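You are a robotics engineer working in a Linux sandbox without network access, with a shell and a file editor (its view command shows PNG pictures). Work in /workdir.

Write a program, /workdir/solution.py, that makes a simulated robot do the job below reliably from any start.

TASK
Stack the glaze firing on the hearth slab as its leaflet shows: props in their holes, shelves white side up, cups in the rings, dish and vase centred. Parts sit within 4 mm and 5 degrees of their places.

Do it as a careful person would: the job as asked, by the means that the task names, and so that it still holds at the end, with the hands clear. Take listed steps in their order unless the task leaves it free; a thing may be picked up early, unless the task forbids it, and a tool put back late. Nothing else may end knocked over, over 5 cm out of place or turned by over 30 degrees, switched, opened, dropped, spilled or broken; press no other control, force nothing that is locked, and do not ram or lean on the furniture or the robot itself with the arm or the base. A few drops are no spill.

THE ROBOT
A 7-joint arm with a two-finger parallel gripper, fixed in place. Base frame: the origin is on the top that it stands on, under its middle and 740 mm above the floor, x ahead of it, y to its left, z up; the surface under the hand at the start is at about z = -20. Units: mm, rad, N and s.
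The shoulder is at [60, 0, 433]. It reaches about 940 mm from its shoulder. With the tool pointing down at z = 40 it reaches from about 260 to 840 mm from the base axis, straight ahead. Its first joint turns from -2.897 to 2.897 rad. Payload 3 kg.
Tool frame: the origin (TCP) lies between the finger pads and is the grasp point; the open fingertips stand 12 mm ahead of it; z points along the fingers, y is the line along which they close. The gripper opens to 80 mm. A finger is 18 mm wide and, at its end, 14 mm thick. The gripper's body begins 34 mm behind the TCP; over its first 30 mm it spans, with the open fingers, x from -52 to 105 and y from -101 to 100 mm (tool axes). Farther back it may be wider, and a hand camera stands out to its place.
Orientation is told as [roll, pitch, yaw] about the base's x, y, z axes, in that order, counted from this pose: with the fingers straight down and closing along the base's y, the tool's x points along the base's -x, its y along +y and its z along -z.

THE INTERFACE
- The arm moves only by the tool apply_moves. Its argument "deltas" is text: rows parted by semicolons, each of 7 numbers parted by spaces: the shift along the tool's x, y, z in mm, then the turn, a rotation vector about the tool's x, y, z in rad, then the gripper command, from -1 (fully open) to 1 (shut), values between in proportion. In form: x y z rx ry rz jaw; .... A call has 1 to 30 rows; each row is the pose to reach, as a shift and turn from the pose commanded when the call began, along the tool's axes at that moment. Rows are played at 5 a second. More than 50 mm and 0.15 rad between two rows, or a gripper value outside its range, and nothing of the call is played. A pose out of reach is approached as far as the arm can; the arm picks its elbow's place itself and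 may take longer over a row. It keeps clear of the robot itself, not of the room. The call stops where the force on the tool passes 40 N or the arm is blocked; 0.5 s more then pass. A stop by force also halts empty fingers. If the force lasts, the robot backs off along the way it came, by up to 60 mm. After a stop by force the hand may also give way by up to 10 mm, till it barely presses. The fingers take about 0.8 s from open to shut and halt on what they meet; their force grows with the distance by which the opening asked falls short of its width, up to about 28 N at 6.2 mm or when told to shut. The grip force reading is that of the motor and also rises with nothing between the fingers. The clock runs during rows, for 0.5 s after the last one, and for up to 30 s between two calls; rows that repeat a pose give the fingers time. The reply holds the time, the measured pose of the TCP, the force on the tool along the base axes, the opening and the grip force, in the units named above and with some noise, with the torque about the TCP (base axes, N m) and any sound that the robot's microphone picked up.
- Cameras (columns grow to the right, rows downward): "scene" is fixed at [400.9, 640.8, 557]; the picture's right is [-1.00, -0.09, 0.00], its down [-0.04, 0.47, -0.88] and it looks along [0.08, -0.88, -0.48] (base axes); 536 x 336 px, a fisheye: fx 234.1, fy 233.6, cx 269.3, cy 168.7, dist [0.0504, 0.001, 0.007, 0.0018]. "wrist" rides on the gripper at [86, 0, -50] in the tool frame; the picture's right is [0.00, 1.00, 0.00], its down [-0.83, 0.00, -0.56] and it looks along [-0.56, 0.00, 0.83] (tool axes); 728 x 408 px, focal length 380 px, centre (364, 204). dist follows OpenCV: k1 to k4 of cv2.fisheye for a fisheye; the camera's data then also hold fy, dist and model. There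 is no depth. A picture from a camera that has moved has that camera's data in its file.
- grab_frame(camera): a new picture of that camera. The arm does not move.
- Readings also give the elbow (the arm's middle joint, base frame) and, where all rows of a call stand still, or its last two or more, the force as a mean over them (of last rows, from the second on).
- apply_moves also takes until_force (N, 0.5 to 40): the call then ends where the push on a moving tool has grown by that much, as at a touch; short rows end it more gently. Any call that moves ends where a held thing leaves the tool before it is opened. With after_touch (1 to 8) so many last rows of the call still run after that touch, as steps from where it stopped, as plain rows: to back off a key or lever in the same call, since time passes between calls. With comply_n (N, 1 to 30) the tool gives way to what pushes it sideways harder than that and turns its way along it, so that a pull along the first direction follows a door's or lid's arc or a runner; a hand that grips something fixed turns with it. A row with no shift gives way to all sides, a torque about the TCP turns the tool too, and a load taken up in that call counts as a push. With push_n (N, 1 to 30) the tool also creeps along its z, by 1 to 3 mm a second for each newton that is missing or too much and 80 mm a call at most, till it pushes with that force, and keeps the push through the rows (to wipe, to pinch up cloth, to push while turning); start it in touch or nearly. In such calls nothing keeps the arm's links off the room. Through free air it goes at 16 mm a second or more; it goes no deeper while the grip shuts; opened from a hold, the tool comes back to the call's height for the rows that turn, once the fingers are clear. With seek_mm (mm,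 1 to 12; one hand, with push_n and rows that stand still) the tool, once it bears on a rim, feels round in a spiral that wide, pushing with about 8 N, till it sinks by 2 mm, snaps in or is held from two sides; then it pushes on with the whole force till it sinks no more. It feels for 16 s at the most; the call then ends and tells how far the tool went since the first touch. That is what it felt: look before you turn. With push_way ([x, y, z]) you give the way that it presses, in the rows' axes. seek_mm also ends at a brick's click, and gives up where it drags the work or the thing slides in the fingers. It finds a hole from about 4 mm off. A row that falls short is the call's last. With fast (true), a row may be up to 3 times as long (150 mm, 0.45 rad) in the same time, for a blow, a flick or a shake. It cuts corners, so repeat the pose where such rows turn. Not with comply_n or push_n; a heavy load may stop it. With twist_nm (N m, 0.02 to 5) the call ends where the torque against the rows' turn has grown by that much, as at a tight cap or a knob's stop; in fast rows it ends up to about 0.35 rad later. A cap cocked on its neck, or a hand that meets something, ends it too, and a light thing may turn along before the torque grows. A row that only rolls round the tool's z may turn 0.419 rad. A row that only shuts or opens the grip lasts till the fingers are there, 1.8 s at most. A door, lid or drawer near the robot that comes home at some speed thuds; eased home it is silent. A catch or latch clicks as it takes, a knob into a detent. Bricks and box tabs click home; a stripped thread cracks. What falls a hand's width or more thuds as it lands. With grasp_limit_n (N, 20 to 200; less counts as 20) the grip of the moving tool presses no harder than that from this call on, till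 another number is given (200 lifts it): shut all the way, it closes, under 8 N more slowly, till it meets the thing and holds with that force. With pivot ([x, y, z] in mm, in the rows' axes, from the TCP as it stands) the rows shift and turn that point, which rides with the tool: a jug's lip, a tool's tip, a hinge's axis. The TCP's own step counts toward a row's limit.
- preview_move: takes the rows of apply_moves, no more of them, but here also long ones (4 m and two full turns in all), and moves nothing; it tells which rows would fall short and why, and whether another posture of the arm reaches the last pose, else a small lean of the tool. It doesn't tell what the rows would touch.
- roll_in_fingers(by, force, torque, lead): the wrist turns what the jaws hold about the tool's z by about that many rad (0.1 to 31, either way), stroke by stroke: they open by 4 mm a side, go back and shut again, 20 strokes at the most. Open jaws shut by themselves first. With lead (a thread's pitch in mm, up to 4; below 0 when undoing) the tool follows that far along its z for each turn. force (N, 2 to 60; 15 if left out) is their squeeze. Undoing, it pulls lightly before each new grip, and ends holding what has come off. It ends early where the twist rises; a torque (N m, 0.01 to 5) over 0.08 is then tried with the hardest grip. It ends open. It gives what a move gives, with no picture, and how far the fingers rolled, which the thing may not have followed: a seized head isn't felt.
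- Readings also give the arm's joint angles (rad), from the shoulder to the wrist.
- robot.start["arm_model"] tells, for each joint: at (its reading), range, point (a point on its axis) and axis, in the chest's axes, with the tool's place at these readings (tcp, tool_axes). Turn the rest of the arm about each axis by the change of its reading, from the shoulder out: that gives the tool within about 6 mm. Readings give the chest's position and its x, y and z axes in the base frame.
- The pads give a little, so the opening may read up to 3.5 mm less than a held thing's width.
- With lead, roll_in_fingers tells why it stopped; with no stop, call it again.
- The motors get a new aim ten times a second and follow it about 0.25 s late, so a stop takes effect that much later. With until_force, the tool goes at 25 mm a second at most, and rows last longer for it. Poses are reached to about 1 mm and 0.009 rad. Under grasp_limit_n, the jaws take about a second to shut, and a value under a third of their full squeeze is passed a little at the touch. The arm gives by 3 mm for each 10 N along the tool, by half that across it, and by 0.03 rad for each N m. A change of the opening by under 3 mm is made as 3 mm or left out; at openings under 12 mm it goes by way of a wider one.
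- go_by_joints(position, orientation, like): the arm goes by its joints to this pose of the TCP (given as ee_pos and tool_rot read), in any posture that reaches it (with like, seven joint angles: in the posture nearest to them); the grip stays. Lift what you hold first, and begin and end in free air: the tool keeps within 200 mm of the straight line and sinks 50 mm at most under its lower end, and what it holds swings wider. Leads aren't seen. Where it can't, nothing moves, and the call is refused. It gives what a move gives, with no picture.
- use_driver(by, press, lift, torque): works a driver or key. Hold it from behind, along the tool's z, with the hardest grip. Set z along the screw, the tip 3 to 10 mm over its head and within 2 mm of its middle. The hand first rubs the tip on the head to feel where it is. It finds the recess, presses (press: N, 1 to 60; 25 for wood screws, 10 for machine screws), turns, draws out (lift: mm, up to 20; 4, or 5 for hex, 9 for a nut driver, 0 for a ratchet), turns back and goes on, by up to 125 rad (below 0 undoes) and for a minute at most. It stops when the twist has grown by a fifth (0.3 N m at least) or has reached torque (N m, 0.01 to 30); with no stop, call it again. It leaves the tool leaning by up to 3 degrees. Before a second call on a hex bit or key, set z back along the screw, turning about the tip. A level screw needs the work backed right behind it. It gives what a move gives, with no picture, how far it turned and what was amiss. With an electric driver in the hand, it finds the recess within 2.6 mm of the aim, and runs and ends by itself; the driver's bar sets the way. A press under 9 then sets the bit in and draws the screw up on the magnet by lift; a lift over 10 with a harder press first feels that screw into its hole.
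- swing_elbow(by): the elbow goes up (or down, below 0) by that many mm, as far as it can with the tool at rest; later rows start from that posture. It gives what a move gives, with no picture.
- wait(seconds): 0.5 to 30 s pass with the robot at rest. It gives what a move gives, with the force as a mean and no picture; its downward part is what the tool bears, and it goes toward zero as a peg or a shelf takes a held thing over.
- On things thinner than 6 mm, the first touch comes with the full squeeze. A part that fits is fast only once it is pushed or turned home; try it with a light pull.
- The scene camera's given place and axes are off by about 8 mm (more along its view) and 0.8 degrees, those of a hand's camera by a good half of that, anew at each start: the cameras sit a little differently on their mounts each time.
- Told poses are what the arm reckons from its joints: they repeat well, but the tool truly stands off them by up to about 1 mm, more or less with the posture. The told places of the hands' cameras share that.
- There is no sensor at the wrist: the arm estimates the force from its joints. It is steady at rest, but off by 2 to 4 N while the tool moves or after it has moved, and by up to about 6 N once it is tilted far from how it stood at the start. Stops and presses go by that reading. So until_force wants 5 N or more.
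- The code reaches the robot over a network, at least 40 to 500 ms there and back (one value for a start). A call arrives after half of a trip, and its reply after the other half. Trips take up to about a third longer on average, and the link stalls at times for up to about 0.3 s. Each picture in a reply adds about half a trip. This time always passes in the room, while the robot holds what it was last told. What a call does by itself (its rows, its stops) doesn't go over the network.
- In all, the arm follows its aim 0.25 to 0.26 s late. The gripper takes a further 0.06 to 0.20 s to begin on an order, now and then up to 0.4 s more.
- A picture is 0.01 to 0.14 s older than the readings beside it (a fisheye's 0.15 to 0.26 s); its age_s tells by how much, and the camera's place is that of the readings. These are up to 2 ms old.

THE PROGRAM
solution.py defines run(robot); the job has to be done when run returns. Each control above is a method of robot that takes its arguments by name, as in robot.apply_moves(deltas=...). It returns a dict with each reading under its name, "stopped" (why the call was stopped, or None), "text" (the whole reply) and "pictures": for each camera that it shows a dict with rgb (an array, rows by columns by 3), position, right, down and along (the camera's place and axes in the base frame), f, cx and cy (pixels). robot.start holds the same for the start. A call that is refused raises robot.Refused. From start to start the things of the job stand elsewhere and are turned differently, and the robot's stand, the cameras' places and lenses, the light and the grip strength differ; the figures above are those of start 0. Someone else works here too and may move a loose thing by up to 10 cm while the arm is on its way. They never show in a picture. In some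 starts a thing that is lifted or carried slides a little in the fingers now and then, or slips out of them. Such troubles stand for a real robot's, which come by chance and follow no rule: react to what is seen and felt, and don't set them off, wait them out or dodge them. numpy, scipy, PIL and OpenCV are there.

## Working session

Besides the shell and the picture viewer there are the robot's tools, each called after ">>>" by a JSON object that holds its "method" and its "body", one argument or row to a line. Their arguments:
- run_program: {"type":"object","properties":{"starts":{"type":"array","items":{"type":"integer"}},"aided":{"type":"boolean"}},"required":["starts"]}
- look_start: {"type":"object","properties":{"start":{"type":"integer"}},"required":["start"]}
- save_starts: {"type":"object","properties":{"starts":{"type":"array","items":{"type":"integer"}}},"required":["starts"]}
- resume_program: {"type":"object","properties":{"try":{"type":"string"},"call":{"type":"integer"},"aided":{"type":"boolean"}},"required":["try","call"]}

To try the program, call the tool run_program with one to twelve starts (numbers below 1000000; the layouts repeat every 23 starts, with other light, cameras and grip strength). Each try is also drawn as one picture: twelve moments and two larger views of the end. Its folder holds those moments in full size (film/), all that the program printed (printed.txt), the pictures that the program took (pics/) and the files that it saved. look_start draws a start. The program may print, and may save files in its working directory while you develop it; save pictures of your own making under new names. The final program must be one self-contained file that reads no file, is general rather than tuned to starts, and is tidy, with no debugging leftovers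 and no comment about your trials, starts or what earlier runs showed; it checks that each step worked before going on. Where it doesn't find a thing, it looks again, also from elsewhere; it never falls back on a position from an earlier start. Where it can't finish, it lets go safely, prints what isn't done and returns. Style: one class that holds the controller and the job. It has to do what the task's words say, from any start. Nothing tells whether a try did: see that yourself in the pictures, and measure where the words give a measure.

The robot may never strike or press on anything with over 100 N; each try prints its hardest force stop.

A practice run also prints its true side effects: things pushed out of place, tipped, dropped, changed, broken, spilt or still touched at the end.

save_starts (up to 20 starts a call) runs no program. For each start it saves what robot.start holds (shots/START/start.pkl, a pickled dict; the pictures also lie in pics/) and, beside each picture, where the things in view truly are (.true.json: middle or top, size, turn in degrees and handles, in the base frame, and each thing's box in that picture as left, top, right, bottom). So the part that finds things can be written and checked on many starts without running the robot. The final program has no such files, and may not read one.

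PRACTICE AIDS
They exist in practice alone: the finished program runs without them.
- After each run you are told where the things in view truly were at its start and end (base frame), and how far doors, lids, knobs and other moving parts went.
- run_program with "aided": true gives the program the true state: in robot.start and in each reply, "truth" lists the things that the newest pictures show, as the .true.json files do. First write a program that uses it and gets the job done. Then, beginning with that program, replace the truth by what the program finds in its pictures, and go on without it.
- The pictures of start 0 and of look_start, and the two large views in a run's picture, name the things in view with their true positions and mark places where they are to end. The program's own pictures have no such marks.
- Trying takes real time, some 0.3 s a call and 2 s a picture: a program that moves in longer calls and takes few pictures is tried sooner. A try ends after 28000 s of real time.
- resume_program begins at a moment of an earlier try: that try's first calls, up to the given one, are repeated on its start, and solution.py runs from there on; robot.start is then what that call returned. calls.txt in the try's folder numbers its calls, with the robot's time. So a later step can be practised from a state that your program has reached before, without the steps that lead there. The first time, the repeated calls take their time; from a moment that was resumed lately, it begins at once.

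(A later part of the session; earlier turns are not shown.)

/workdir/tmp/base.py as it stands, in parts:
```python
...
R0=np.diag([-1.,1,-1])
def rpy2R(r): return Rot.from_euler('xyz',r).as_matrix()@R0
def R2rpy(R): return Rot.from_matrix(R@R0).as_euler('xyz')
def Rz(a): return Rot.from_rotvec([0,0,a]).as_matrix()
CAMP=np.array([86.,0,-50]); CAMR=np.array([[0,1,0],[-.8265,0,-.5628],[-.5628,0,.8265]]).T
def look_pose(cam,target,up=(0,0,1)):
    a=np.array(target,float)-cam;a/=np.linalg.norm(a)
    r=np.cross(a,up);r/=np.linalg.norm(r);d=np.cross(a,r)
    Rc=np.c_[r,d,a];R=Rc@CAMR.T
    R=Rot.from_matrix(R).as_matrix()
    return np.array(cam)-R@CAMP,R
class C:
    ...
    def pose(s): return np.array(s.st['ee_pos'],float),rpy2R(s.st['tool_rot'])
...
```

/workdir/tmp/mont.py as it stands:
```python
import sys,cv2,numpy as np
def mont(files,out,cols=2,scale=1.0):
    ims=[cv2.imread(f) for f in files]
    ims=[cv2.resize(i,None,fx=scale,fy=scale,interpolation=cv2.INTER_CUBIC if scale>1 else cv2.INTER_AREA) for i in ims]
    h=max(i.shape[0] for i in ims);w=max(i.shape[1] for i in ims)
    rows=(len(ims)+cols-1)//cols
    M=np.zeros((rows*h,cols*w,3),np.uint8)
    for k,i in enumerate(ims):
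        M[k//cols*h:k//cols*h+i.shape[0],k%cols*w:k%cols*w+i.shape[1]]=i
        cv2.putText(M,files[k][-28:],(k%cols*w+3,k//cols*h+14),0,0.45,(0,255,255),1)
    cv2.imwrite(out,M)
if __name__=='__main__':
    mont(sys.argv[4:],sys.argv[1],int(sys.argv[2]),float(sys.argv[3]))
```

```bash
cd /workdir; cut -c1-110 runs/005_start1/printed.txt; ls runs/005_start1 runs/005_start1/pics | tr '\n' ' '; python3 tmp/mont.py tmp/m1.png 2 1.3 $(ls runs/005_start1/pics/*_wrist.png | sed -n '2,7p');python3 tmp/mont.py tmp/m2.png 2 1.3 $(ls runs/005_start1/pics/*_wrist.png | sed -n '8,13p')
```

```text
mv [ 473.5 -104.2  405.2] t: 1.6 | ee_pos: [473.2, -104.5, 404.9] | tool_rot: [0.0, 0.0, 0.0] | ft_force: [-0.
go [564. 352. 347.] t: 4.6 | ee_pos: [564.2, 352.9, 347.6] | tool_rot: [-0.004, 0.599, 0.787] | ft_force: [0.5
refused [730. 160. 330.] it found no way there; nothing moved
go [350. 590. 360.] t: 7.0 | ee_pos: [350.1, 590.8, 360.2] | tool_rot: [0.001, 0.597, 0.787] | ft_force: [-1.0
go [577. 365. 118.] t: 9.2 | ee_pos: [575.9, 362.7, 116.8] | tool_rot: [0.0, 0.773, 0.783] | ft_force: [-0.7, 
go [519. 390.  98.] t: 11.8 | ee_pos: [543.6, 412.7, 72.1] | tool_rot: [0.946, 0.508, 0.86] | ft_force: [0.5, 
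go [403. 647.  32.] t: 13.9 | ee_pos: [536.5, 404.7, 59.6] | tool_rot: [0.714, 0.538, 0.911] | ft_force: [-1.8
go [289. 677.  32.] t: 16.1 | ee_pos: [541.6, 395.8, 48.7] | tool_rot: [0.4, 0.473, 0.993] | ft_force: [-2.8, 
go [219. 642.  32.] t: 19.1 | ee_pos: [508.9, 462.7, 40.7] | tool_rot: [-0.379, 0.781, 1.768] | ft_force: [-0.
go [402. 448. 291.] t: 22.6 | ee_pos: [402.9, 447.3, 291.1] | tool_rot: [-0.004, 1.12, -0.787] | ft_force: [-0
go [390. 345. 234.] t: 24.2 | ee_pos: [390.8, 344.3, 233.7] | tool_rot: [0.0, 1.213, -0.789] | ft_force: [0.6,
refused [733. -26.  48.] it found no way there; nothing moved
go [740. 204.  48.] t: 28.0 | ee_pos: [543.2, 202.8, 36.8] | tool_rot: [-0.117, 0.272, 0.864] | ft_force: [-4.
go [550. 146. 104.] t: 30.5 | ee_pos: [550.1, 146.5, 103.9] | tool_rot: [-0.003, 1.118, 2.358] | ft_force: [-0
runs/005_start1: a0.pkl a11.pkl a12.pkl a2.pkl a3.pkl a4.pkl a5.pkl a6.pkl a7.pkl a8.pkl a9.pkl calls.txt film film.png pics printed.txt solution.py  runs/005_start1/pics: 000_scene.json 000_scene.png 000_wrist.json 000_wrist.png 003_wrist.json 003_wrist.png 007_wrist.json 007_wrist.png 009_wrist.json 009_wrist.png 012_wrist.json 012_wrist.png 014_wrist.json 014_wrist.png 016_wrist.json 016_wrist.png 019_wrist.json 019_wrist.png 021_wrist.json 021_wrist.png 024_wrist.json 024_wrist.png 027_wrist.json 027_wrist.png 030_wrist.json 030_wrist.png 
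```

View /workdir/tmp/m1.png

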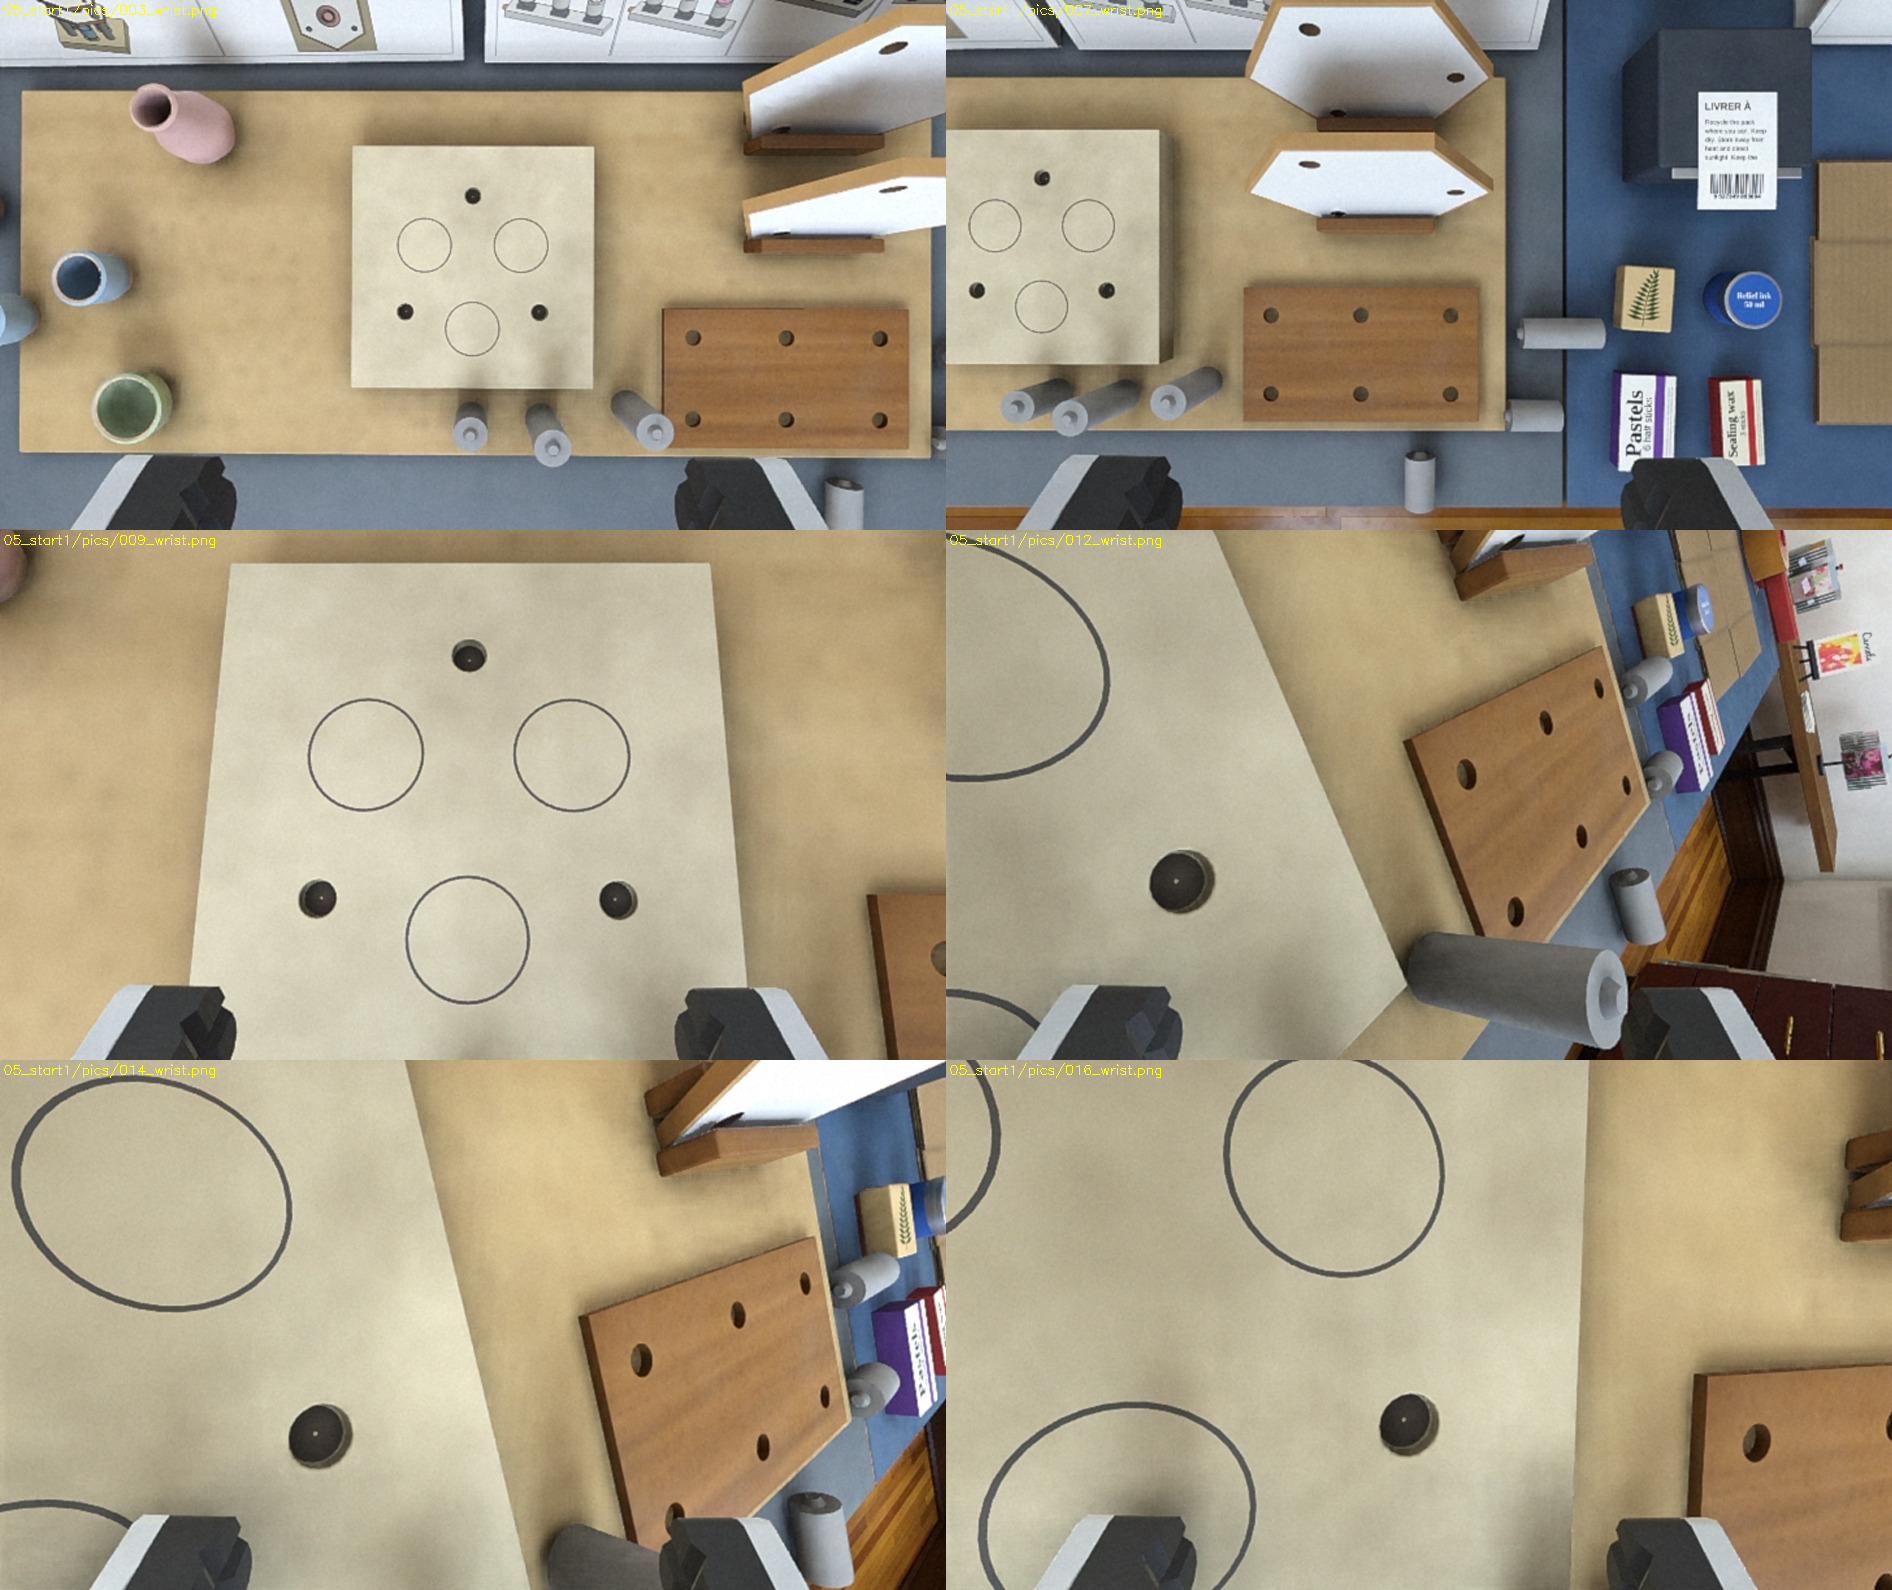

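View /workdir/tmp/m2.png

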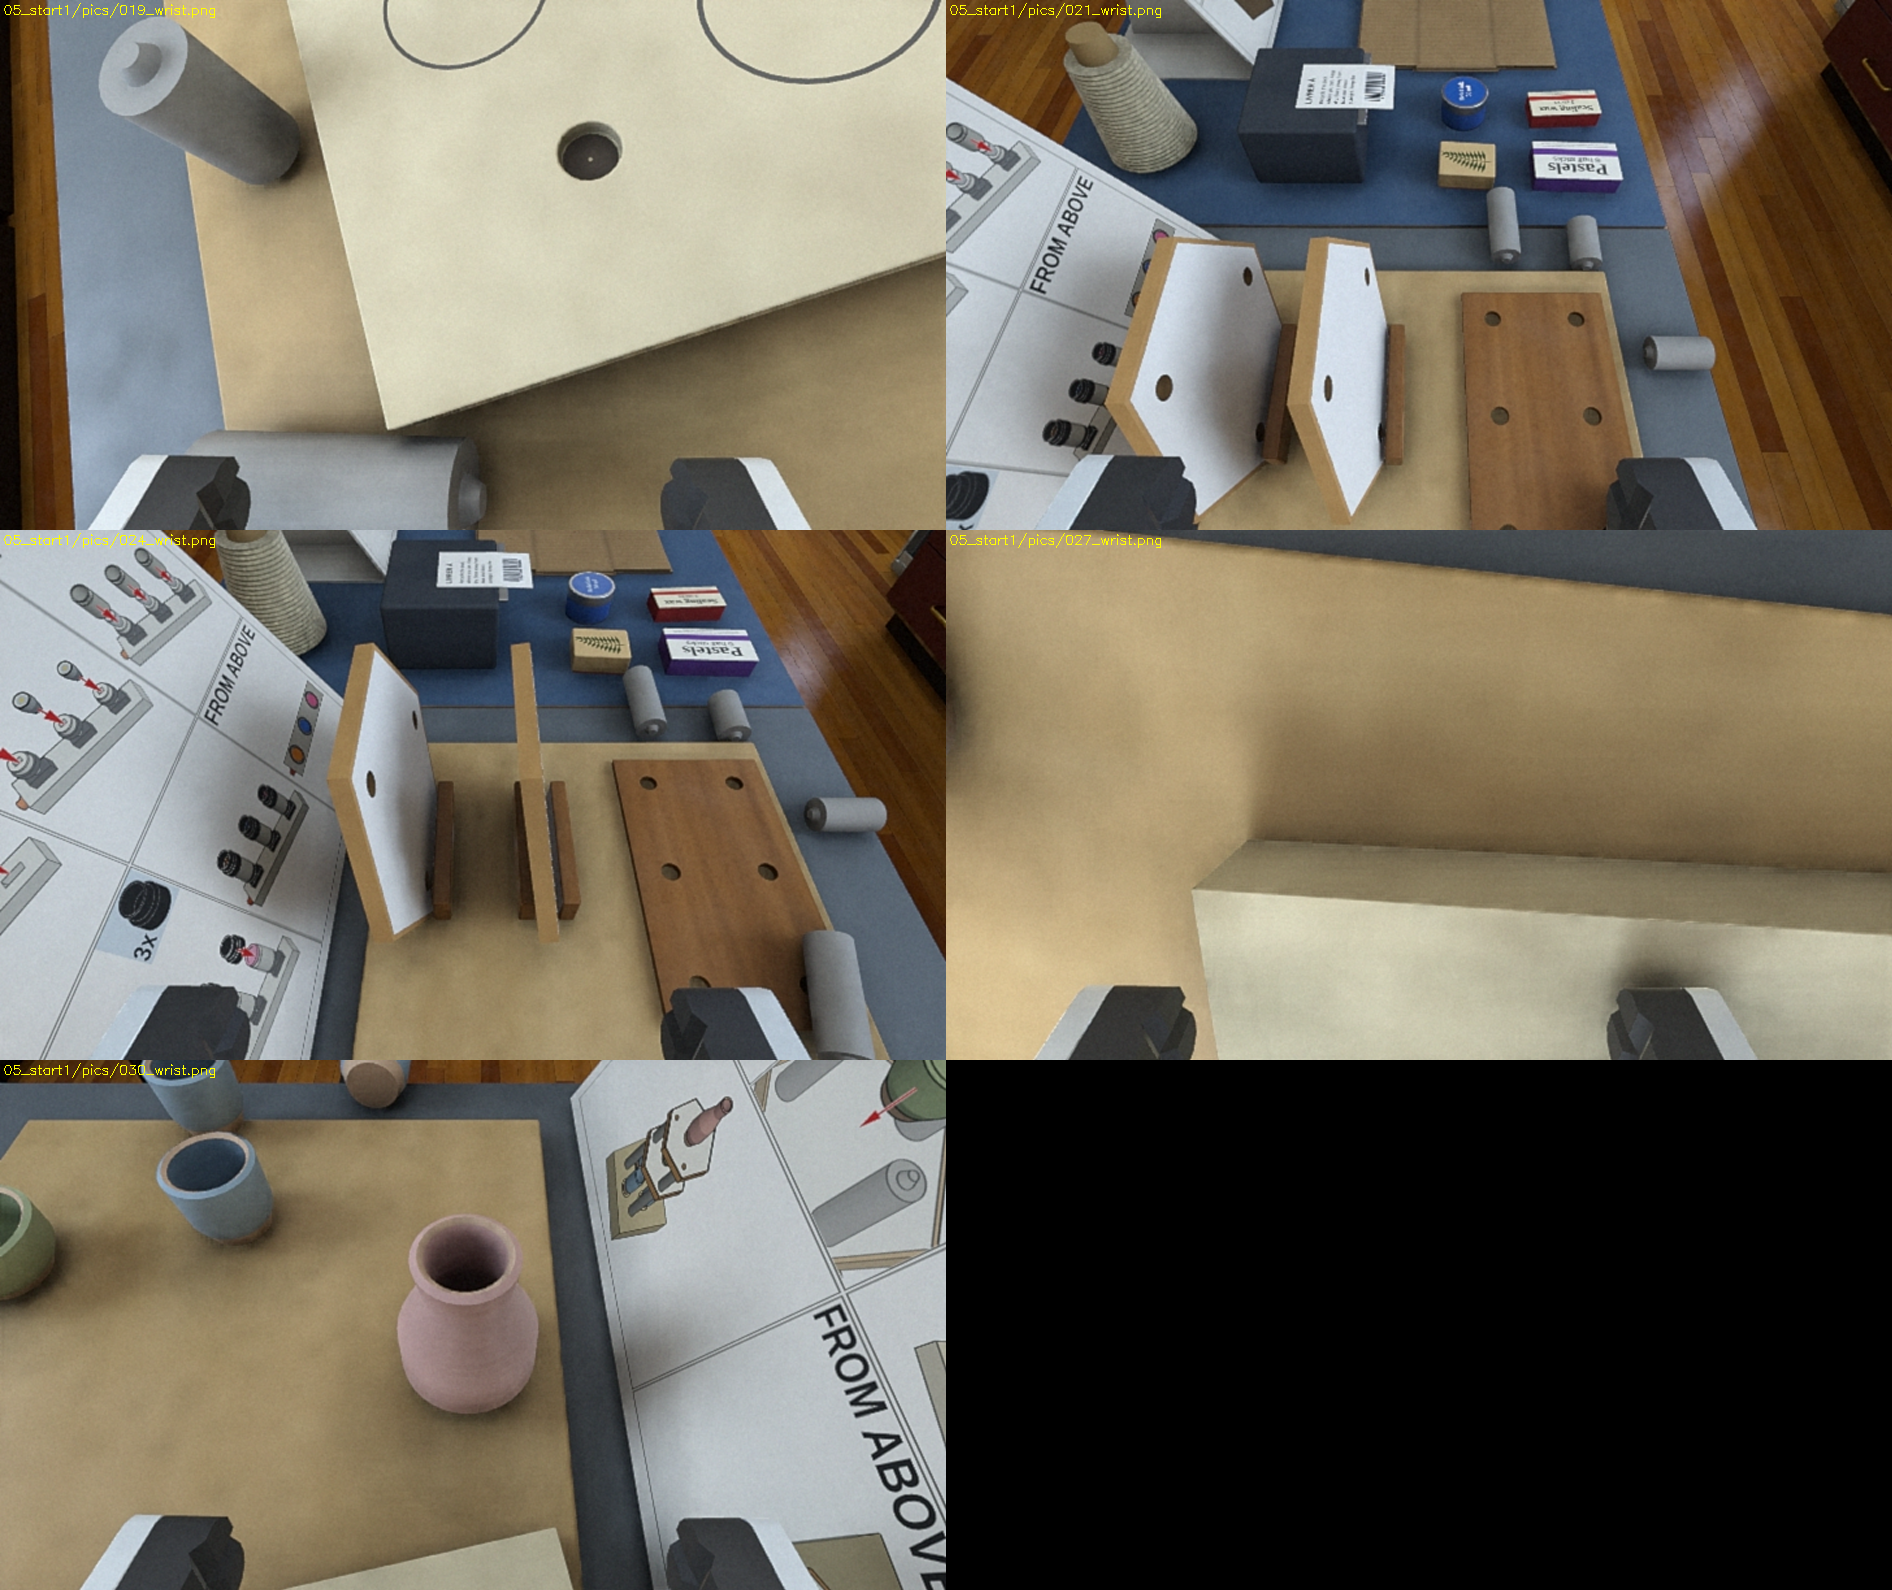

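```bash
cd /workdir; cat > tmp/kin.py <<'E'
import numpy as np
from scipy.spatial.transform import Rotation as Rot
SHOULDER=np.array([60.,0,433])
UPPER=np.array([82.5,0,316.]); FORE=np.array([-82.5,0,384.])
LOW=np.array([-2.862,-1.727,-2.862,0.105,-2.862,-0.575,-3.647]); HIGH=np.array([2.862,1.727,2.862,3.036,2.862,3.124,2.076])
def rot(axis,a):
    a=np.asarray(a,float);c,s=np.cos(a),np.sin(a)
    R=np.zeros(a.shape+(3,3));i,j=(axis+1)%3,(axis+2)%3
    R[...,axis,axis]=1;R[...,i,i]=c;R[...,j,j]=c;R[...,j,i]=s;R[...,i,j]=-s
    return R
def chain(q):
    q=np.asarray(q,float)
    R3=rot(2,q[...,0])@rot(1,q[...,1])@rot(2,q[...,2])
    E=SHOULDER+R3@UPPER
    R4=R3@rot(1,q[...,3]);W=E+R4@FORE
    R5=R4@rot(2,q[...,4]);R6=R5@rot(1,q[...,5]);R7=R6@rot(2,q[...,6])
    P=W+R6@np.array([-88.,0,207])
    return (E,R3),(E,R4),(W,R5),(W,R6),(P,R7)
def fk(q): return chain(q)[-1]
def ik_all(p,R,n=120):
    q7=np.linspace(LOW[6],HIGH[6],n)
    R6=R@rot(2,-q7);d=p-R6@np.array([-88.,0,207])-SHOULDER
    la,lb=np.linalg.norm(UPPER),np.linalg.norm(FORE)
    c=((d*d).sum(-1)-la*la-lb*lb)/(2*la*lb);ok=np.abs(c)<1
    q7,R6,d,c=q7[ok],R6[ok],d[ok],c[ok]
    q4=np.arccos(c)+np.arctan2(82.5,316)+np.arctan2(82.5,384)
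    d4=rot(1,-q4)@UPPER+FORE;d6=np.einsum('nji,nj->ni',R6,d)
    s5=-d6[:,1]/d4[:,0];ok=np.abs(s5)<1
    q7,R6,q4,d4,d6,s5=[a[ok] for a in(q7,R6,q4,d4,d6,s5)]
    out=[]
    for q5 in(np.arcsin(s5),np.pi-np.arcsin(s5)):
        q6=np.arctan2(d4[:,0]*np.cos(q5),d4[:,2])-np.arctan2(d6[:,0],d6[:,2])
        R3=R6@rot(1,-q6)@rot(2,-q5)@rot(1,-q4)
        q1=np.arctan2(R3[:,1,2],R3[:,0,2]);q2=np.arccos(np.clip(R3[:,2,2],-1,1));q3=np.arctan2(R3[:,2,1],-R3[:,2,0])
        out+=[np.c_[q1,q2,q3,q4,q5,q6,q7],np.c_[q1+np.pi,-q2,q3+np.pi,q4,q5,q6,q7]]
    Q=np.vstack(out);mid=(LOW+HIGH)/2
    Q=(Q-mid+np.pi)%(2*np.pi)-np.pi+mid
    return Q[((Q>LOW)&(Q<HIGH)).all(1)]
E
cat > tmp/t1.py <<'E'
import sys;sys.path.insert(0,'tmp')
from kin import *;from base import *
import re,glob
for f in ['runs/004_start1/printed.txt','runs/005_start1/printed.txt']:
  for l in open(f):
    m=re.search(r'ee_pos: (\[.*?\]) \| tool_rot: (\[.*?\]).*joint angles: (\[.*?\])',l)
    if m:
        p,r,q=[np.array(eval(x)) for x in m.groups()]
        P,R=fk(q);Q=ik_all(p,rpy2R(r))
        print(np.round(P-p,1),np.round(Rot.from_matrix(R.T@rpy2R(r)).as_rotvec(),3),len(Q),np.abs(Q-q).max(1).min().round(3),np.abs(fk(Q)[0]-p).max().round(5))
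for s in range(23):
    d=pickle.load(open(f'shots/{s}/start.pkl','rb'));w=d['pictures']['wrist']
    R=rpy2R(d['tool_rot']);print(s,np.round(R.T@(w['position']-d['ee_pos']),1),np.round(R.T@w['along'],3),w['f'],w['cx'],w['cy'],w.get('dist'),w['rgb'].shape,d['chest position'])
E
python3 tmp/t1.py
```

```text
[ 0.1  0.6 -0.1] [-0.001 -0.     0.001] 74 0.035 0.0
[ 0.4 -0.   0.7] [ 0.001  0.002 -0.002] 42 0.06 0.0
[-0.4  0.6 -0.7] [-0.    -0.001 -0.   ] 42 0.008 0.0
[-0.  -0.9 -0.3] [ 0.    -0.001 -0.001] 56 0.031 0.0
[ 0.1  0.1 -0.2] [0.    0.001 0.002] 72 0.011 0.0
[-0.  -0.5 -0.1] [ 0.    -0.001 -0.001] 13 0.065 0.0
[ 0.2 -1.3  0.4] [ 0.001 -0.    -0.001] 38 0.057 0.0
[-0.  -0.2 -0.4] [ 0.002  0.    -0.001] 49 0.028 0.0
[ 0.1  0.6 -0.1] [-0.001 -0.     0.001] 74 0.035 0.0
[ 0.3 -0.2  0.1] [ 0.001 -0.    -0.001] 41 0.073 0.0
[ 0.4 -0.2 -0.4] [ 0.002  0.001 -0.001] 41 0.085 0.0
[-0.2  0.5  0.4] [-0.001  0.     0.001] 13 0.048 0.0
[-0.2 -0.2 -0.4] [-0.001 -0.001 -0.001] 14 0.035 0.0
[0.4 0.2 0.4] [ 0.    -0.     0.002] 19 0.043 0.0
[ 0.9 -0.9  0.1] [-0.002  0.001 -0.   ] 25 0.003 0.0
[ 0.1  0.2 -0.3] [-0.     0.001 -0.001] 36 0.063 0.0
[-0.4  0.3 -0.2] [ 0.001 -0.    -0.   ] 64 0.03 0.0
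[1.1 0.2 0.3] [ 0.003  0.    -0.   ] 66 0.016 0.0
[-0.  -0.8 -0.1] [-0.    -0.002  0.001] 52 0.039 0.0
[ 0.2 -0.1  0.4] [ 0.    -0.003 -0.001] 93 0.256 0.0
0 [ 85.9   1.3 -50. ] [-0.563  0.     0.826] 380.4 364.0 204.0 None (408, 728, 3) [0.1, 0.1, 433.1]
1 [ 87.7  -0.6 -50.2] [-0.564 -0.     0.826] 380.4 364.0 204.0 None (408, 728, 3) [0.1, -0.0, 433.0]
2 [ 85.3  -1.5 -49.9] [-0.561 -0.     0.828] 380.4 364.0 204.0 None (408, 728, 3) [-0.0, 0.0, 432.9]
3 [ 85.    0.4 -50.3] [-0.562  0.     0.827] 380.4 364.0 204.0 None (408, 728, 3) [0.2, 0.0, 433.0]
4 [ 87.2  -1.2 -50.1] [-0.563  0.001  0.826] 380.4 364.0 204.0 None (408, 728, 3) [0.0, -0.0, 433.0]
5 [ 87.1  -1.3 -50. ] [-0.562 -0.002  0.827] 380.4 364.0 204.0 None (408, 728, 3) [-0.0, -0.2, 433.1]
6 [ 84.8  -1.2 -49.8] [-0.563  0.001  0.826] 380.4 364.0 204.0 None (408, 728, 3) [-0.0, -0.0, 433.1]
7 [ 87.6   0.5 -50. ] [-0.562 -0.001  0.827] 380.4 364.0 204.0 None (408, 728, 3) [0.1, 0.1, 433.0]
8 [ 87.1  -1.3 -50.2] [-0.563 -0.     0.827] 380.4 364.0 204.0 None (408, 728, 3) [0.1, 0.1, 433.0]
9 [ 85.2   1.6 -50.5] [-0.561  0.     0.828] 380.4 364.0 204.0 None (408, 728, 3) [0.1, -0.1, 433.0]
10 [ 87.5   0.5 -49.9] [-0.562 -0.001  0.827] 380.4 364.0 204.0 None (408, 728, 3) [0.1, -0.1, 433.1]
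11 [ 87.    0.8 -50.3] [-0.562 -0.     0.827] 380.4 364.0 204.0 None (408, 728, 3) [-0.1, 0.2, 432.9]
12 [ 86.1   1.7 -50.2] [-0.562 -0.     0.827] 380.4 364.0 204.0 None (408, 728, 3) [-0.0, -0.0, 433.0]
13 [ 84.9  -1.3 -49.8] [-0.563  0.001  0.827] 380.4 364.0 204.0 None (408, 728, 3) [0.1, -0.0, 433.0]
14 [ 84.6  -0.9 -49.8] [-0.562 -0.     0.827] 380.4 364.0 204.0 None (408, 728, 3) [0.1, -0.1, 433.0]
15 [ 86.7   1.5 -50.1] [-0.563 -0.001  0.826] 380.4 364.0 204.0 None (408, 728, 3) [0.1, 0.1, 433.0]
16 [ 85.5  -1.6 -50.5] [-0.561  0.     0.828] 380.4 364.0 204.0 None (408, 728, 3) [0.1, -0.0, 433.0]
17 [ 85.6   1.2 -50. ] [-0.564  0.     0.826] 380.4 364.0 204.0 None (408, 728, 3) [-0.1, -0.2, 433.2]
18 [ 84.7   1.  -49.9] [-0.561  0.002  0.828] 380.4 364.0 204.0 None (408, 728, 3) [0.2, -0.0, 433.0]
19 [ 87.4   0.  -50.3] [-0.562 -0.001  0.827] 380.4 364.0 204.0 None (408, 728, 3) [0.1, -0.1, 433.1]
20 [ 86.3  -1.6 -49.8] [-0.563 -0.     0.827] 380.4 364.0 204.0 None (408, 728, 3) [0.0, -0.1, 432.8]
21 [ 87.6   1.3 -49.9] [-0.561 -0.     0.828] 380.4 364.0 204.0 None (408, 728, 3) [0.0, 0.1, 433.0]
22 [ 86.8  -1.4 -50. ] [-0.563  0.     0.826] 380.4 364.0 204.0 None (408, 728, 3) [0.0, 0.0, 432.9]
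```

```bash
cd /workdir; cat > tmp/t2.py <<'E'
import sys;sys.path.insert(0,'tmp')
from kin import *;from base import *
import re,glob
for run in ['runs/004_start1','runs/005_start1']:
  L=[l for l in open(run+'/printed.txt') if l.startswith('go')]
  F=sorted(glob.glob(run+'/pics/*wrist.json'))[1:]
  for l,f in zip(L,F):
    m=re.search(r'ee_pos: (\[.*?\]) \| tool_rot: (\[.*?\]).*joint angles: (\[.*?\])',l)
    p,r,q=[np.array(eval(x)) for x in m.groups()]
    w=json.load(open(f));R=rpy2R(r)
    Rc=np.array([w['right'],w['down'],w['along']]).T
    print(np.round(R.T@(w['position']-p),1),np.round(np.array(w['position'])-p-R@CAMP,1),np.round(Rot.from_matrix((R@CAMR).T@Rc).as_rotvec(),4),w['age_s'])
d=pickle.load(open('runs/005_start1/a0.pkl','rb'));print(d['text'],d['taken'],{k:v for k,v in d['pictures']['wrist'].items() if k!='rgb'})
E
python3 tmp/t2.py; cat > tmp/lay.py <<'E'
import json,numpy as np,pickle,cv2
U=np.array([-1,1,0])/2**.5;V=np.array([1,1,0])/2**.5
def things(s):
    T={}
    for c in('scene','wrist'):
        for t in json.load(open(f'shots/{s}/pics/000_{c}.true.json'))['things']:
            T[(t['name'],tuple(t['centre']))]=t
    return list(T.values())
if __name__=='__main__':
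  M=np.full((6*290,4*480,3),255,np.uint8)
  for s in range(23):
    T=things(s);sh=sorted([t['centre'] for t in T if t['name']=='kiln shelf'])[0]
    slab=np.array(sh)+[292,-111,0]
    ox,oy=(s%4)*480+240,(s//4)*290+125
    P=lambda u,v:(int(ox+u*.45),int(oy+v*.45))
    cv2.rectangle(M,P(-400,-155),P(400,165),(0,150,200));cv2.rectangle(M,P(-100,-100),P(100,100),(0,0,0));cv2.rectangle(M,P(165,50),P(380,160),(0,60,160))
    cv2.putText(M,'%d u%.0f v%.0f'%(s,slab@U,slab@V),(ox-230,oy-105),0,.5,(0,0,0))
    for t in T:
        c=np.array(t['centre'])-slab;u,v=c@U,c@V;n=t['name']
        col={'tall':(0,0,0),'shor':(130,130,130)}.get(n[:4]) or {'cup':(255,100,0),'dish':(0,180,0),'vase':(200,0,255)}.get(n.split()[-1])
        if n=='kiln shelf': cv2.line(M,P(u-92,v),P(u+92,v),(0,100,200),3)
        elif col:
            r=t['size'][0]/2
            if t['tilt']>5:
                a=np.radians(t['yaw']-90);d=np.array([np.cos(a),np.sin(a),0])*t['size'][2]/2*np.sin(np.radians(t['tilt']))
                cv2.line(M,P(u-d@U,v-d@V),P(u+d@U,v+d@V),col,int(r*.7));cv2.circle(M,P(u+d@U,v+d@V),3,(0,0,255),-1)
            else: cv2.circle(M,P(u,v),int(r*.45),col,-1)
            D=np.linalg.norm(np.array(t['centre'])-[60,0,433])
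            cv2.putText(M,'%d'%D+('/%d'%t['tilt'] if t['tilt'] and t['tilt']!=90 else ''),P(u+15,v+35),0,.35,(0,0,255) if D>880 else (0,0,0))
        else:
            if n not in('hearth slab','kiln board') : print(s,n,round(u),round(v),t['yaw'],end='; ')
  cv2.imwrite('tmp/lay.png',M)
E
python3 tmp/lay.py
```

```text
[ 86.2   0.7 -49.5] [-0.9  0.2 -0. ] [-0.0011 -0.0005  0.001 ] 0.034
[ 86.4   1.2 -48.4] [-2.  -0.4 -0.2] [-0.0009 -0.0025 -0.0015] 0.055
[ 86.4   0.6 -49.2] [-1.1 -0.2  0.1] [-0.0004  0.0002 -0.0008] 0.056
[ 86.2   0.8 -49. ] [-1.3 -0.2 -0.2] [-0.0001  0.0024  0.0019] 0.036
[ 86.3   0.8 -49.3] [-1.1  0.1  0. ] [ 0.0004 -0.0023 -0.0011] 0.053
[ 86.5   0.3 -48.6] [-1.3 -0.8 -0.1] [-0.0005  0.0006  0.0007] 0.027
[ 86.1   0.7 -48.9] [-1.3 -0.2 -0.3] [0.     0.0008 0.0011] 0.035
[ 86.8   0.4 -49.2] [-1.  -0.5 -0.2] [-0.0002  0.0008  0.0015] 0.026
[ 87.7   0.3 -48.7] [-1.7 -1.3 -0.1] [0.     0.0015 0.0026] 0.056
[ 86.8   1.8 -51.4] [-1.   1.6  1.6] [-0.0028 -0.0022 -0.0031] 0.032
[ 86.9  -0.1 -48.9] [-1.4 -0.3 -0.2] [0.0017 0.004  0.    ] 0.026
[ 86.9  -1.8 -48.7] [-0.8 -1.8 -1.4] [ 0.0004  0.0051 -0.0042] 0.032
[ 88.   -2.8 -51.1] [ 1.5 -3.2  0.8] [ 0.016  -0.0076  0.0054] 0.054
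[ 84.6   1.3 -52.2] [-2.4  1.7  0.2] [-0.0013 -0.0013 -0.0055] 0.047
[ 86.   -1.7 -49.1] [-1.8 -0.6 -0.4] [ 0.0011  0.0009 -0.0013] 0.038
[ 86.1  -2.1 -48.9] [-2.3 -0.7 -0.3] [-0.0014 -0.0023 -0.002 ] 0.055
[ 87.3   1.4 -50.2] [-1.9 -0.   0.4] [ 0.0012 -0.0045 -0.0035] 0.051
[ 85.3   1.8 -51.4] [-2.4 -0.2 -0. ] [ 0.003  -0.0002  0.0019] 0.032
taken  {'position': array([532.8, 322.2, 437.2]), 'right': array([-0.7088,  0.7054, -0.0025]), 'down': array([ 0.7054,  0.7088, -0.001 ]), 'along': array([ 0.0011, -0.0025, -1.    ]), 'f': 380.4, 'cx': 364.0, 'cy': 204.0, 'age_s': 0.026}
0 shipping label 568 -73 135.0; 0 label feeder 568 -111 135.0; 0 fern stamp 523 45 131.0; 1 leaflet -221 -277 136.0; 1 badge bowl -610 -415 45.0; 2 leaflet 219 -279 135.0; 3 leaflet 221 -279 135.0; 4 leaflet 220 -279 135.0; 5 leaflet -217 -272 134.0; 6 leaflet 220 -278 135.0; 7 leaflet 220 -278 135.0; 8 leaflet 220 -278 135.0; 9 leaflet -220 -292 133.0; 10 leaflet 219 -279 135.0; 10 fern stamp 523 46 131.0; 11 leaflet 221 -279 135.0; 12 leaflet -223 -293 134.0; 13 leaflet 221 -279 135.0; 14 shipping label 568 -73 135.0; 14 fern stamp 523 45 131.0; 14 label feeder 568 -111 135.0; 15 leaflet 220 -279 135.0; 16 leaflet -220 -278 135.0; 17 leaflet 220 -279 135.0; 18 leaflet 220 -279 135.0; 18 shipping label 568 -73 135.0; 18 label feeder 568 -111 135.0; 19 leaflet 221 -279 135.0; 20 leaflet -220 -278 135.0; 21 leaflet -219 -296 134.0; 22 leaflet 220 -278 135.0; 
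```

View /workdir/tmp/lay.png

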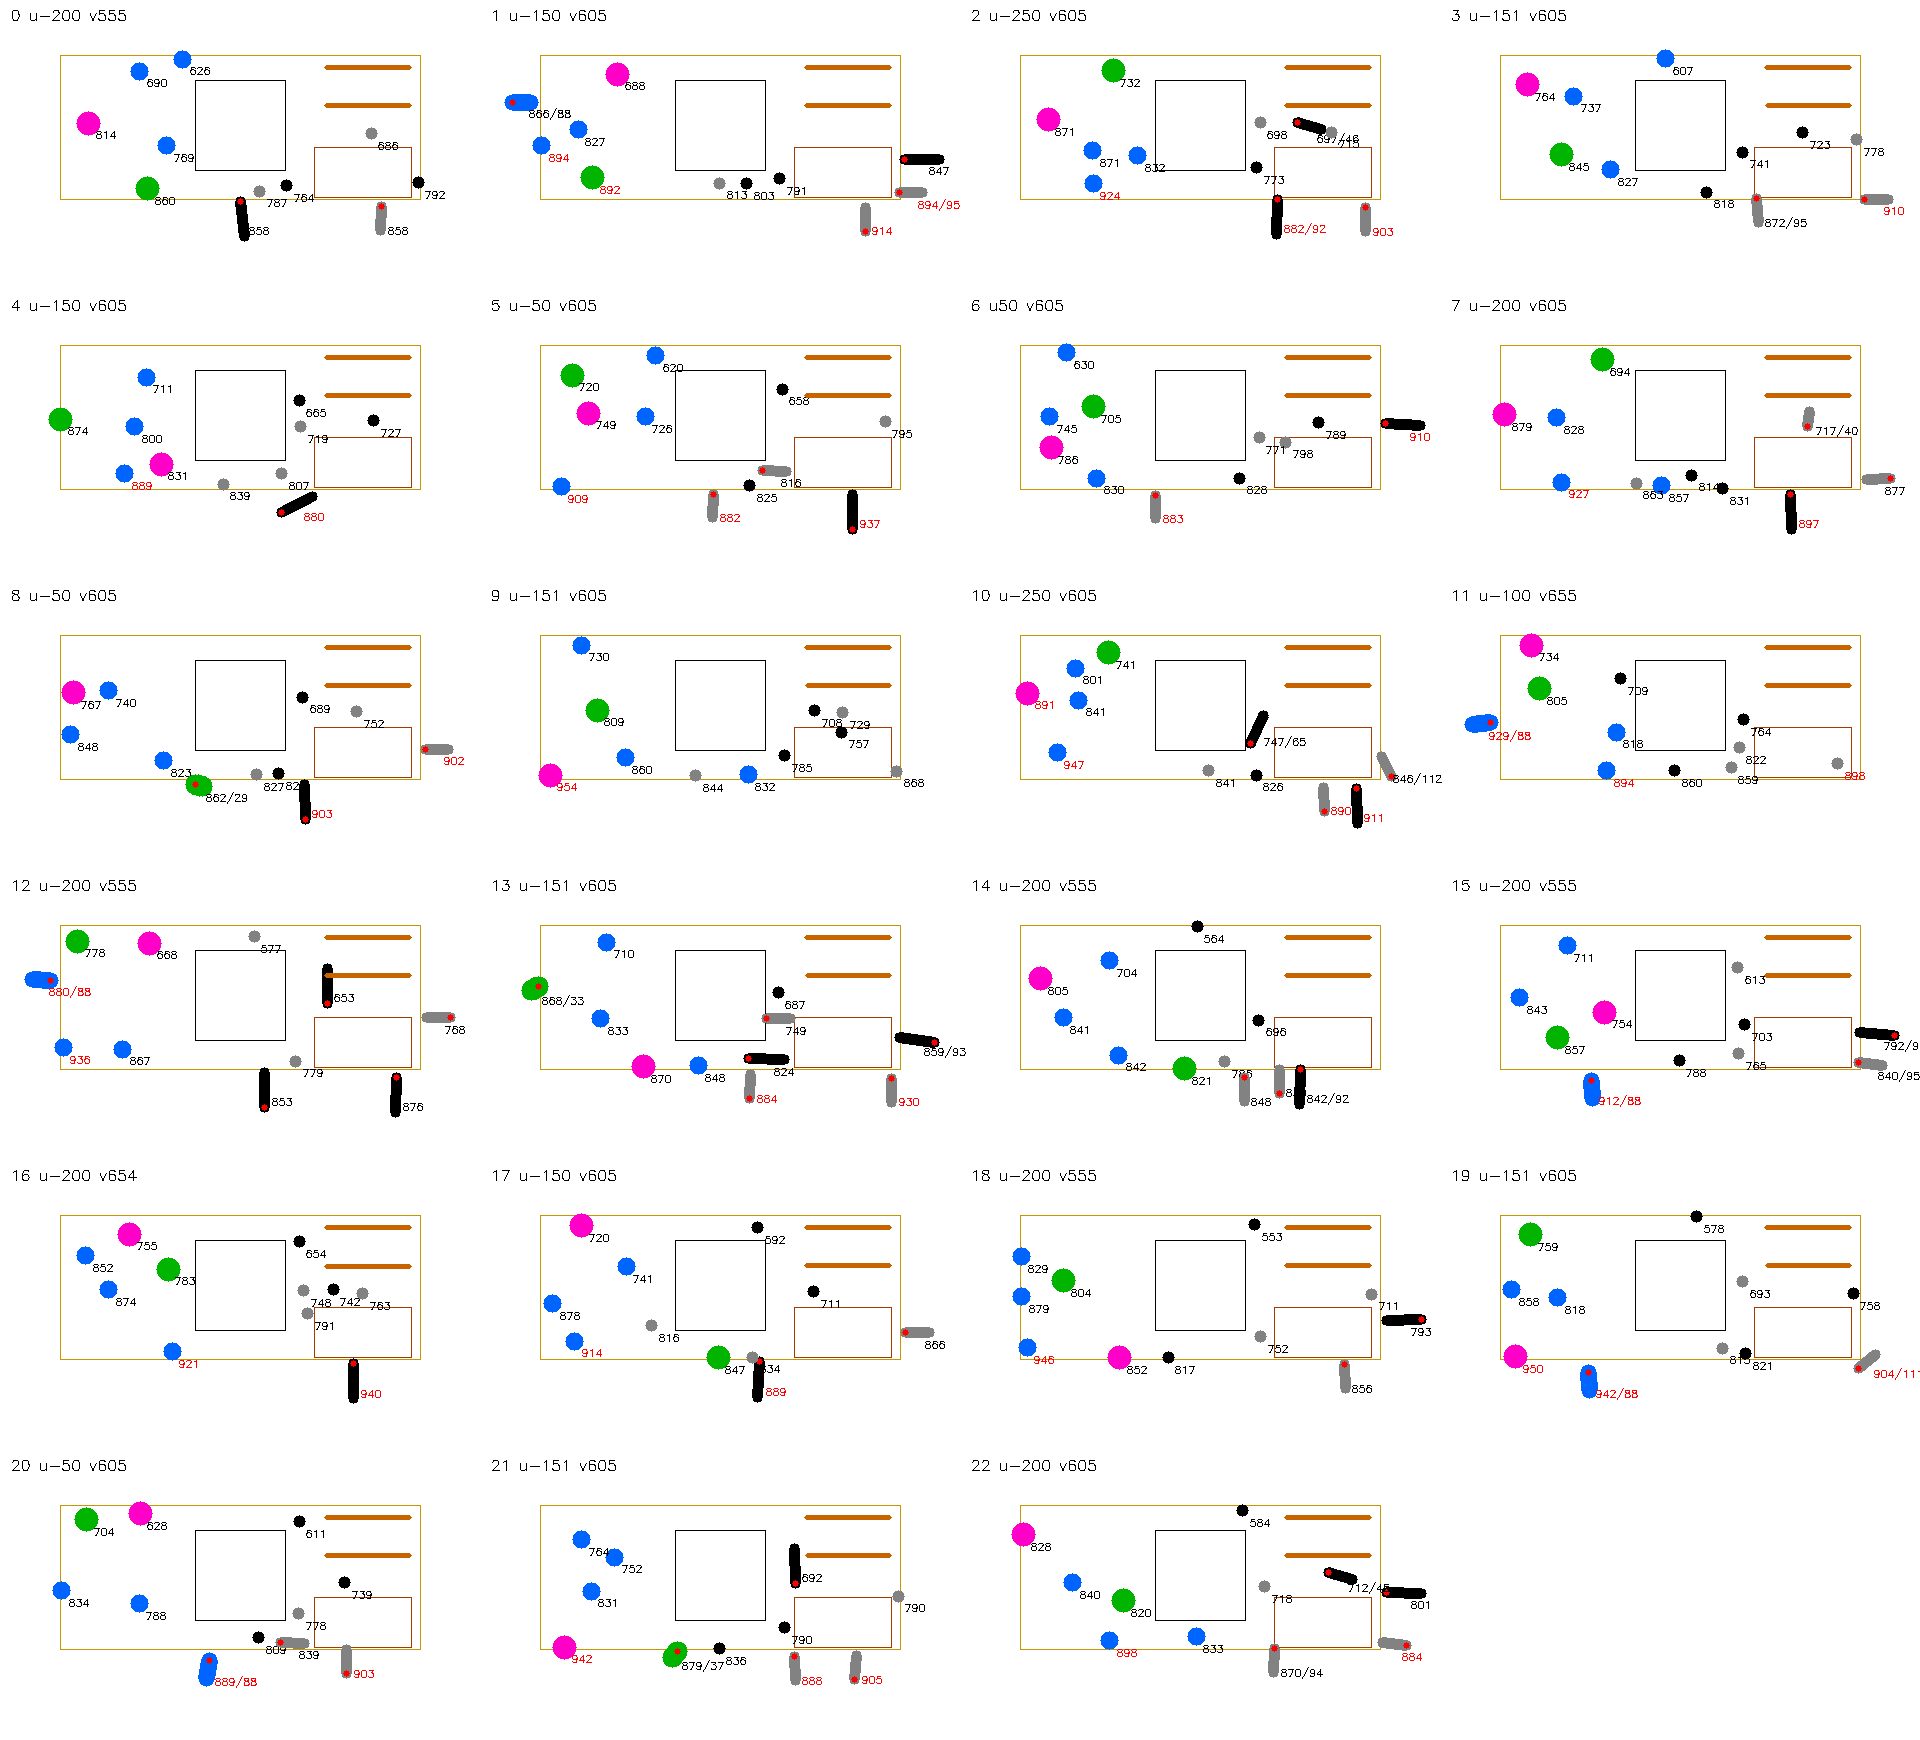

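```bash
cd /workdir; cat > tmp/coll.py <<'E'
def grid(xs,ys,zs,r): return [(x,y,z,r) for x in xs for y in ys for z in zs]
LINKS=[np.array(s,float) for s in(
 [(0,0,0,70),(0,50,0,65),(-60,0,-80,65),(-82,0,-180,65)],
 [(0,-50,0,65),(-70,0,80,65),(-82,0,130,65)],
 [(0,0,-220,62),(0,35,-170,58),(0,80,-110,42),(0,85,-60,45),(0,75,0,58)],
 [(0,0,0,58),(-45,0,0,55),(-88,0,-25,58),(-88,0,15,56)])]
HAND=np.array(grid([-12,12],np.linspace(-83,83,7),[-54,-80],21)+grid([0],[0],[-110,-140],46)+[(0,-70,-122,32)]+grid([50,85],[-20,20],[-60,-85],25)+grid([-30],[0],[-60],24)+grid([0],[-48,48],[3,-12,-26],14),float)
def spheres(q):
    F=chain(q);P=[];r=[]
    for (o,R),S in zip(F,LINKS+[HAND]):
        P.append(o[...,None,:]+S[:,:3]@np.swapaxes(R,-1,-2));r.append(S[:,3])
    return np.concatenate(P,-2),np.concatenate(r)
def box(lo,hi,R=np.eye(3),o=np.zeros(3)):
    lo,hi=np.array(lo,float),np.array(hi,float);return (R,o+R@((lo+hi)/2),(hi-lo)/2)
def sdf(P,b):
    d=np.abs((P-b[1])@b[0])-b[2]
    return np.linalg.norm(np.maximum(d,0),axis=-1)+np.minimum(d.max(-1),0)
def world(truth_slab,things):
    R=rot(2,np.radians(135));o=np.r_[truth_slab[:2],0]
    W=[box([-900,-240,-200],[1200,900,-20],R,o),box([-400,-165,-20],[400,155,-8],R,o),box([-100,-100,-8],[100,100,17],R,o),
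       box([-440,0,0],[440,200,310],R@rot(0,np.radians(-30)),o+R@[0,178,-20]),box([190,20,0],[380,150,155],R,o),box([-900,-300,-20],[-510,900,450],R,o),box([490,30,-20],[900,400,160],R,o),box([490,-230,-20],[900,30,10],R,o)]
    W[3]=box([-440,0,0],[440,20,310],R@rot(0,np.radians(-30)),o+R@[0,178,-20])
    for t in things:
        if 'prop' in t['name'] or 'glazed' in t['name']:
            r=t['size'][0]/2 if t['tilt']<5 else 40
            W.append(box([t['centre'][0]-r,t['centre'][1]-r,-20],[t['centre'][0]+r,t['centre'][1]+r,t['foot_top_z'][1]]))
    return W
def clear(q,W):
    P,r=spheres(q);return np.min([(sdf(P,b)-r).min(-1) for b in W],0)
class S(C):
    def q(s): return np.array(s.st['joint angles'])
    def best(s,p,R,ref,m=12):
        Q=ik_all(p,R)
        if not len(Q): return None
        Q=Q[(clear(Q,s.W)>m)&(np.abs(Q[:,0])<2)&(Q[:,1]>-.8)]
        if not len(Q): return None
        return Q[np.argmin(((Q-ref)**2).sum(1)+2*Q[:,2]**2)]
    def free(s,a,b,m=10): return clear(np.linspace(a,b,30),s.W).min()>m
    def goq(s,q):
        p,R=fk(q);s.st=s.r.go_by_joints(position=p.tolist(),orientation=R2rpy(R).tolist(),like=q.tolist())
        print('goq',s.st['t'],np.round(s.q()-q,2),np.round(s.pose()[0]-p,1),s.st['stopped'])
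    def reach(s,p,R):
        g=s.best(p,R,s.q())
        if g is None: print('no ik',p);return False
        a=s.q();rng=np.random.default_rng(0)
        vias=[[]]+[[(a+g)/2+np.array([0,-k,0,0,0,0,0])+(rng.normal(0,.2,7) if k>.5 else 0)] for k in np.linspace(.1,1,60)]
        for v in vias:
            P=[a]+v+[g]
            if all(((x>LOW)&(x<HIGH)).all() for x in v) and all(s.free(x,y) for x,y in zip(P,P[1:])):
                for x,y in zip(P,P[1:]):
                    n=int(np.ceil(np.abs(x-y).max()/1.0))
                    for k in range(n): s.goq(x+(y-x)*(k+1)/n)
                return True
        print('no path',p);return False
    def shot(s,name):
        s.st=s.r.wait(seconds=.5);o=s.r.grab_frame(camera='wrist')
        pickle.dump(dict(pic=o['pictures']['wrist'],st={k:v for k,v in s.st.items()},truth=o.get('truth')),open(name+'.pkl','wb'))
    def view(s,T,el,az,dist,name,roll=0):
        T=np.array(T,float);az=np.radians(az);el=np.radians(el);Z=np.array([0,0,1.])
        h=np.array([np.cos(az),np.sin(az),0])
        p,R=look_pose(T+dist*(-h*np.cos(el)+Z*np.sin(el)),T,up=h*np.sin(el)+Z*np.cos(el))
        if s.reach(p,R): s.shot(name);return True
E
cat tmp/base.py tmp/kin.py tmp/coll.py > solution.py; cat >> solution.py <<'E'
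def run(robot):
    c=S(robot)
    c.W=world(np.array([534,322.]),robot.start['truth'])
    sc=robot.start['pictures']['scene'];cp=np.array(sc['position']);al=np.array(sc['along'])
    print(clear(c.q(),c.W))
    P=cp+al*280+[0,0,-50]
    for yaw in(0,-90,90,180):
        a=np.arctan2(al[1],al[0])+np.radians(yaw)
        if c.reach(P,Rz(a)@R0): robot.grab_frame(camera='scene');c.shot('h%d'%yaw)
    p,R=look_pose(cp+np.array([300,-250,-100.]),cp)
    if c.reach(p,R): c.shot('cam')
    c.view([454,698,-7],110,45+180,170,'b0')
    c.view([454,698,-7],80,45+180,170,'b1')
    c.view([454,698,-7],125,45+180,150,'b1b')
    c.view([270,693,-7],100,45+180,150,'b2')
    c.view([340,728,-7],110,45+180,150,'b3')
    c.view([585,456,30],55,45,220,'b4')
    c.view([810,-26,0],110,180,150,'b5')
    c.view([817,204,7],110,200,150,'b6')
    c.view([764,106,12],45,10,220,'b7')
    c.view([615,81,33],40,135,220,'b8')
    c.view([302,493,80],35,225,300,'b9')
E
```

```text
(no output)
```

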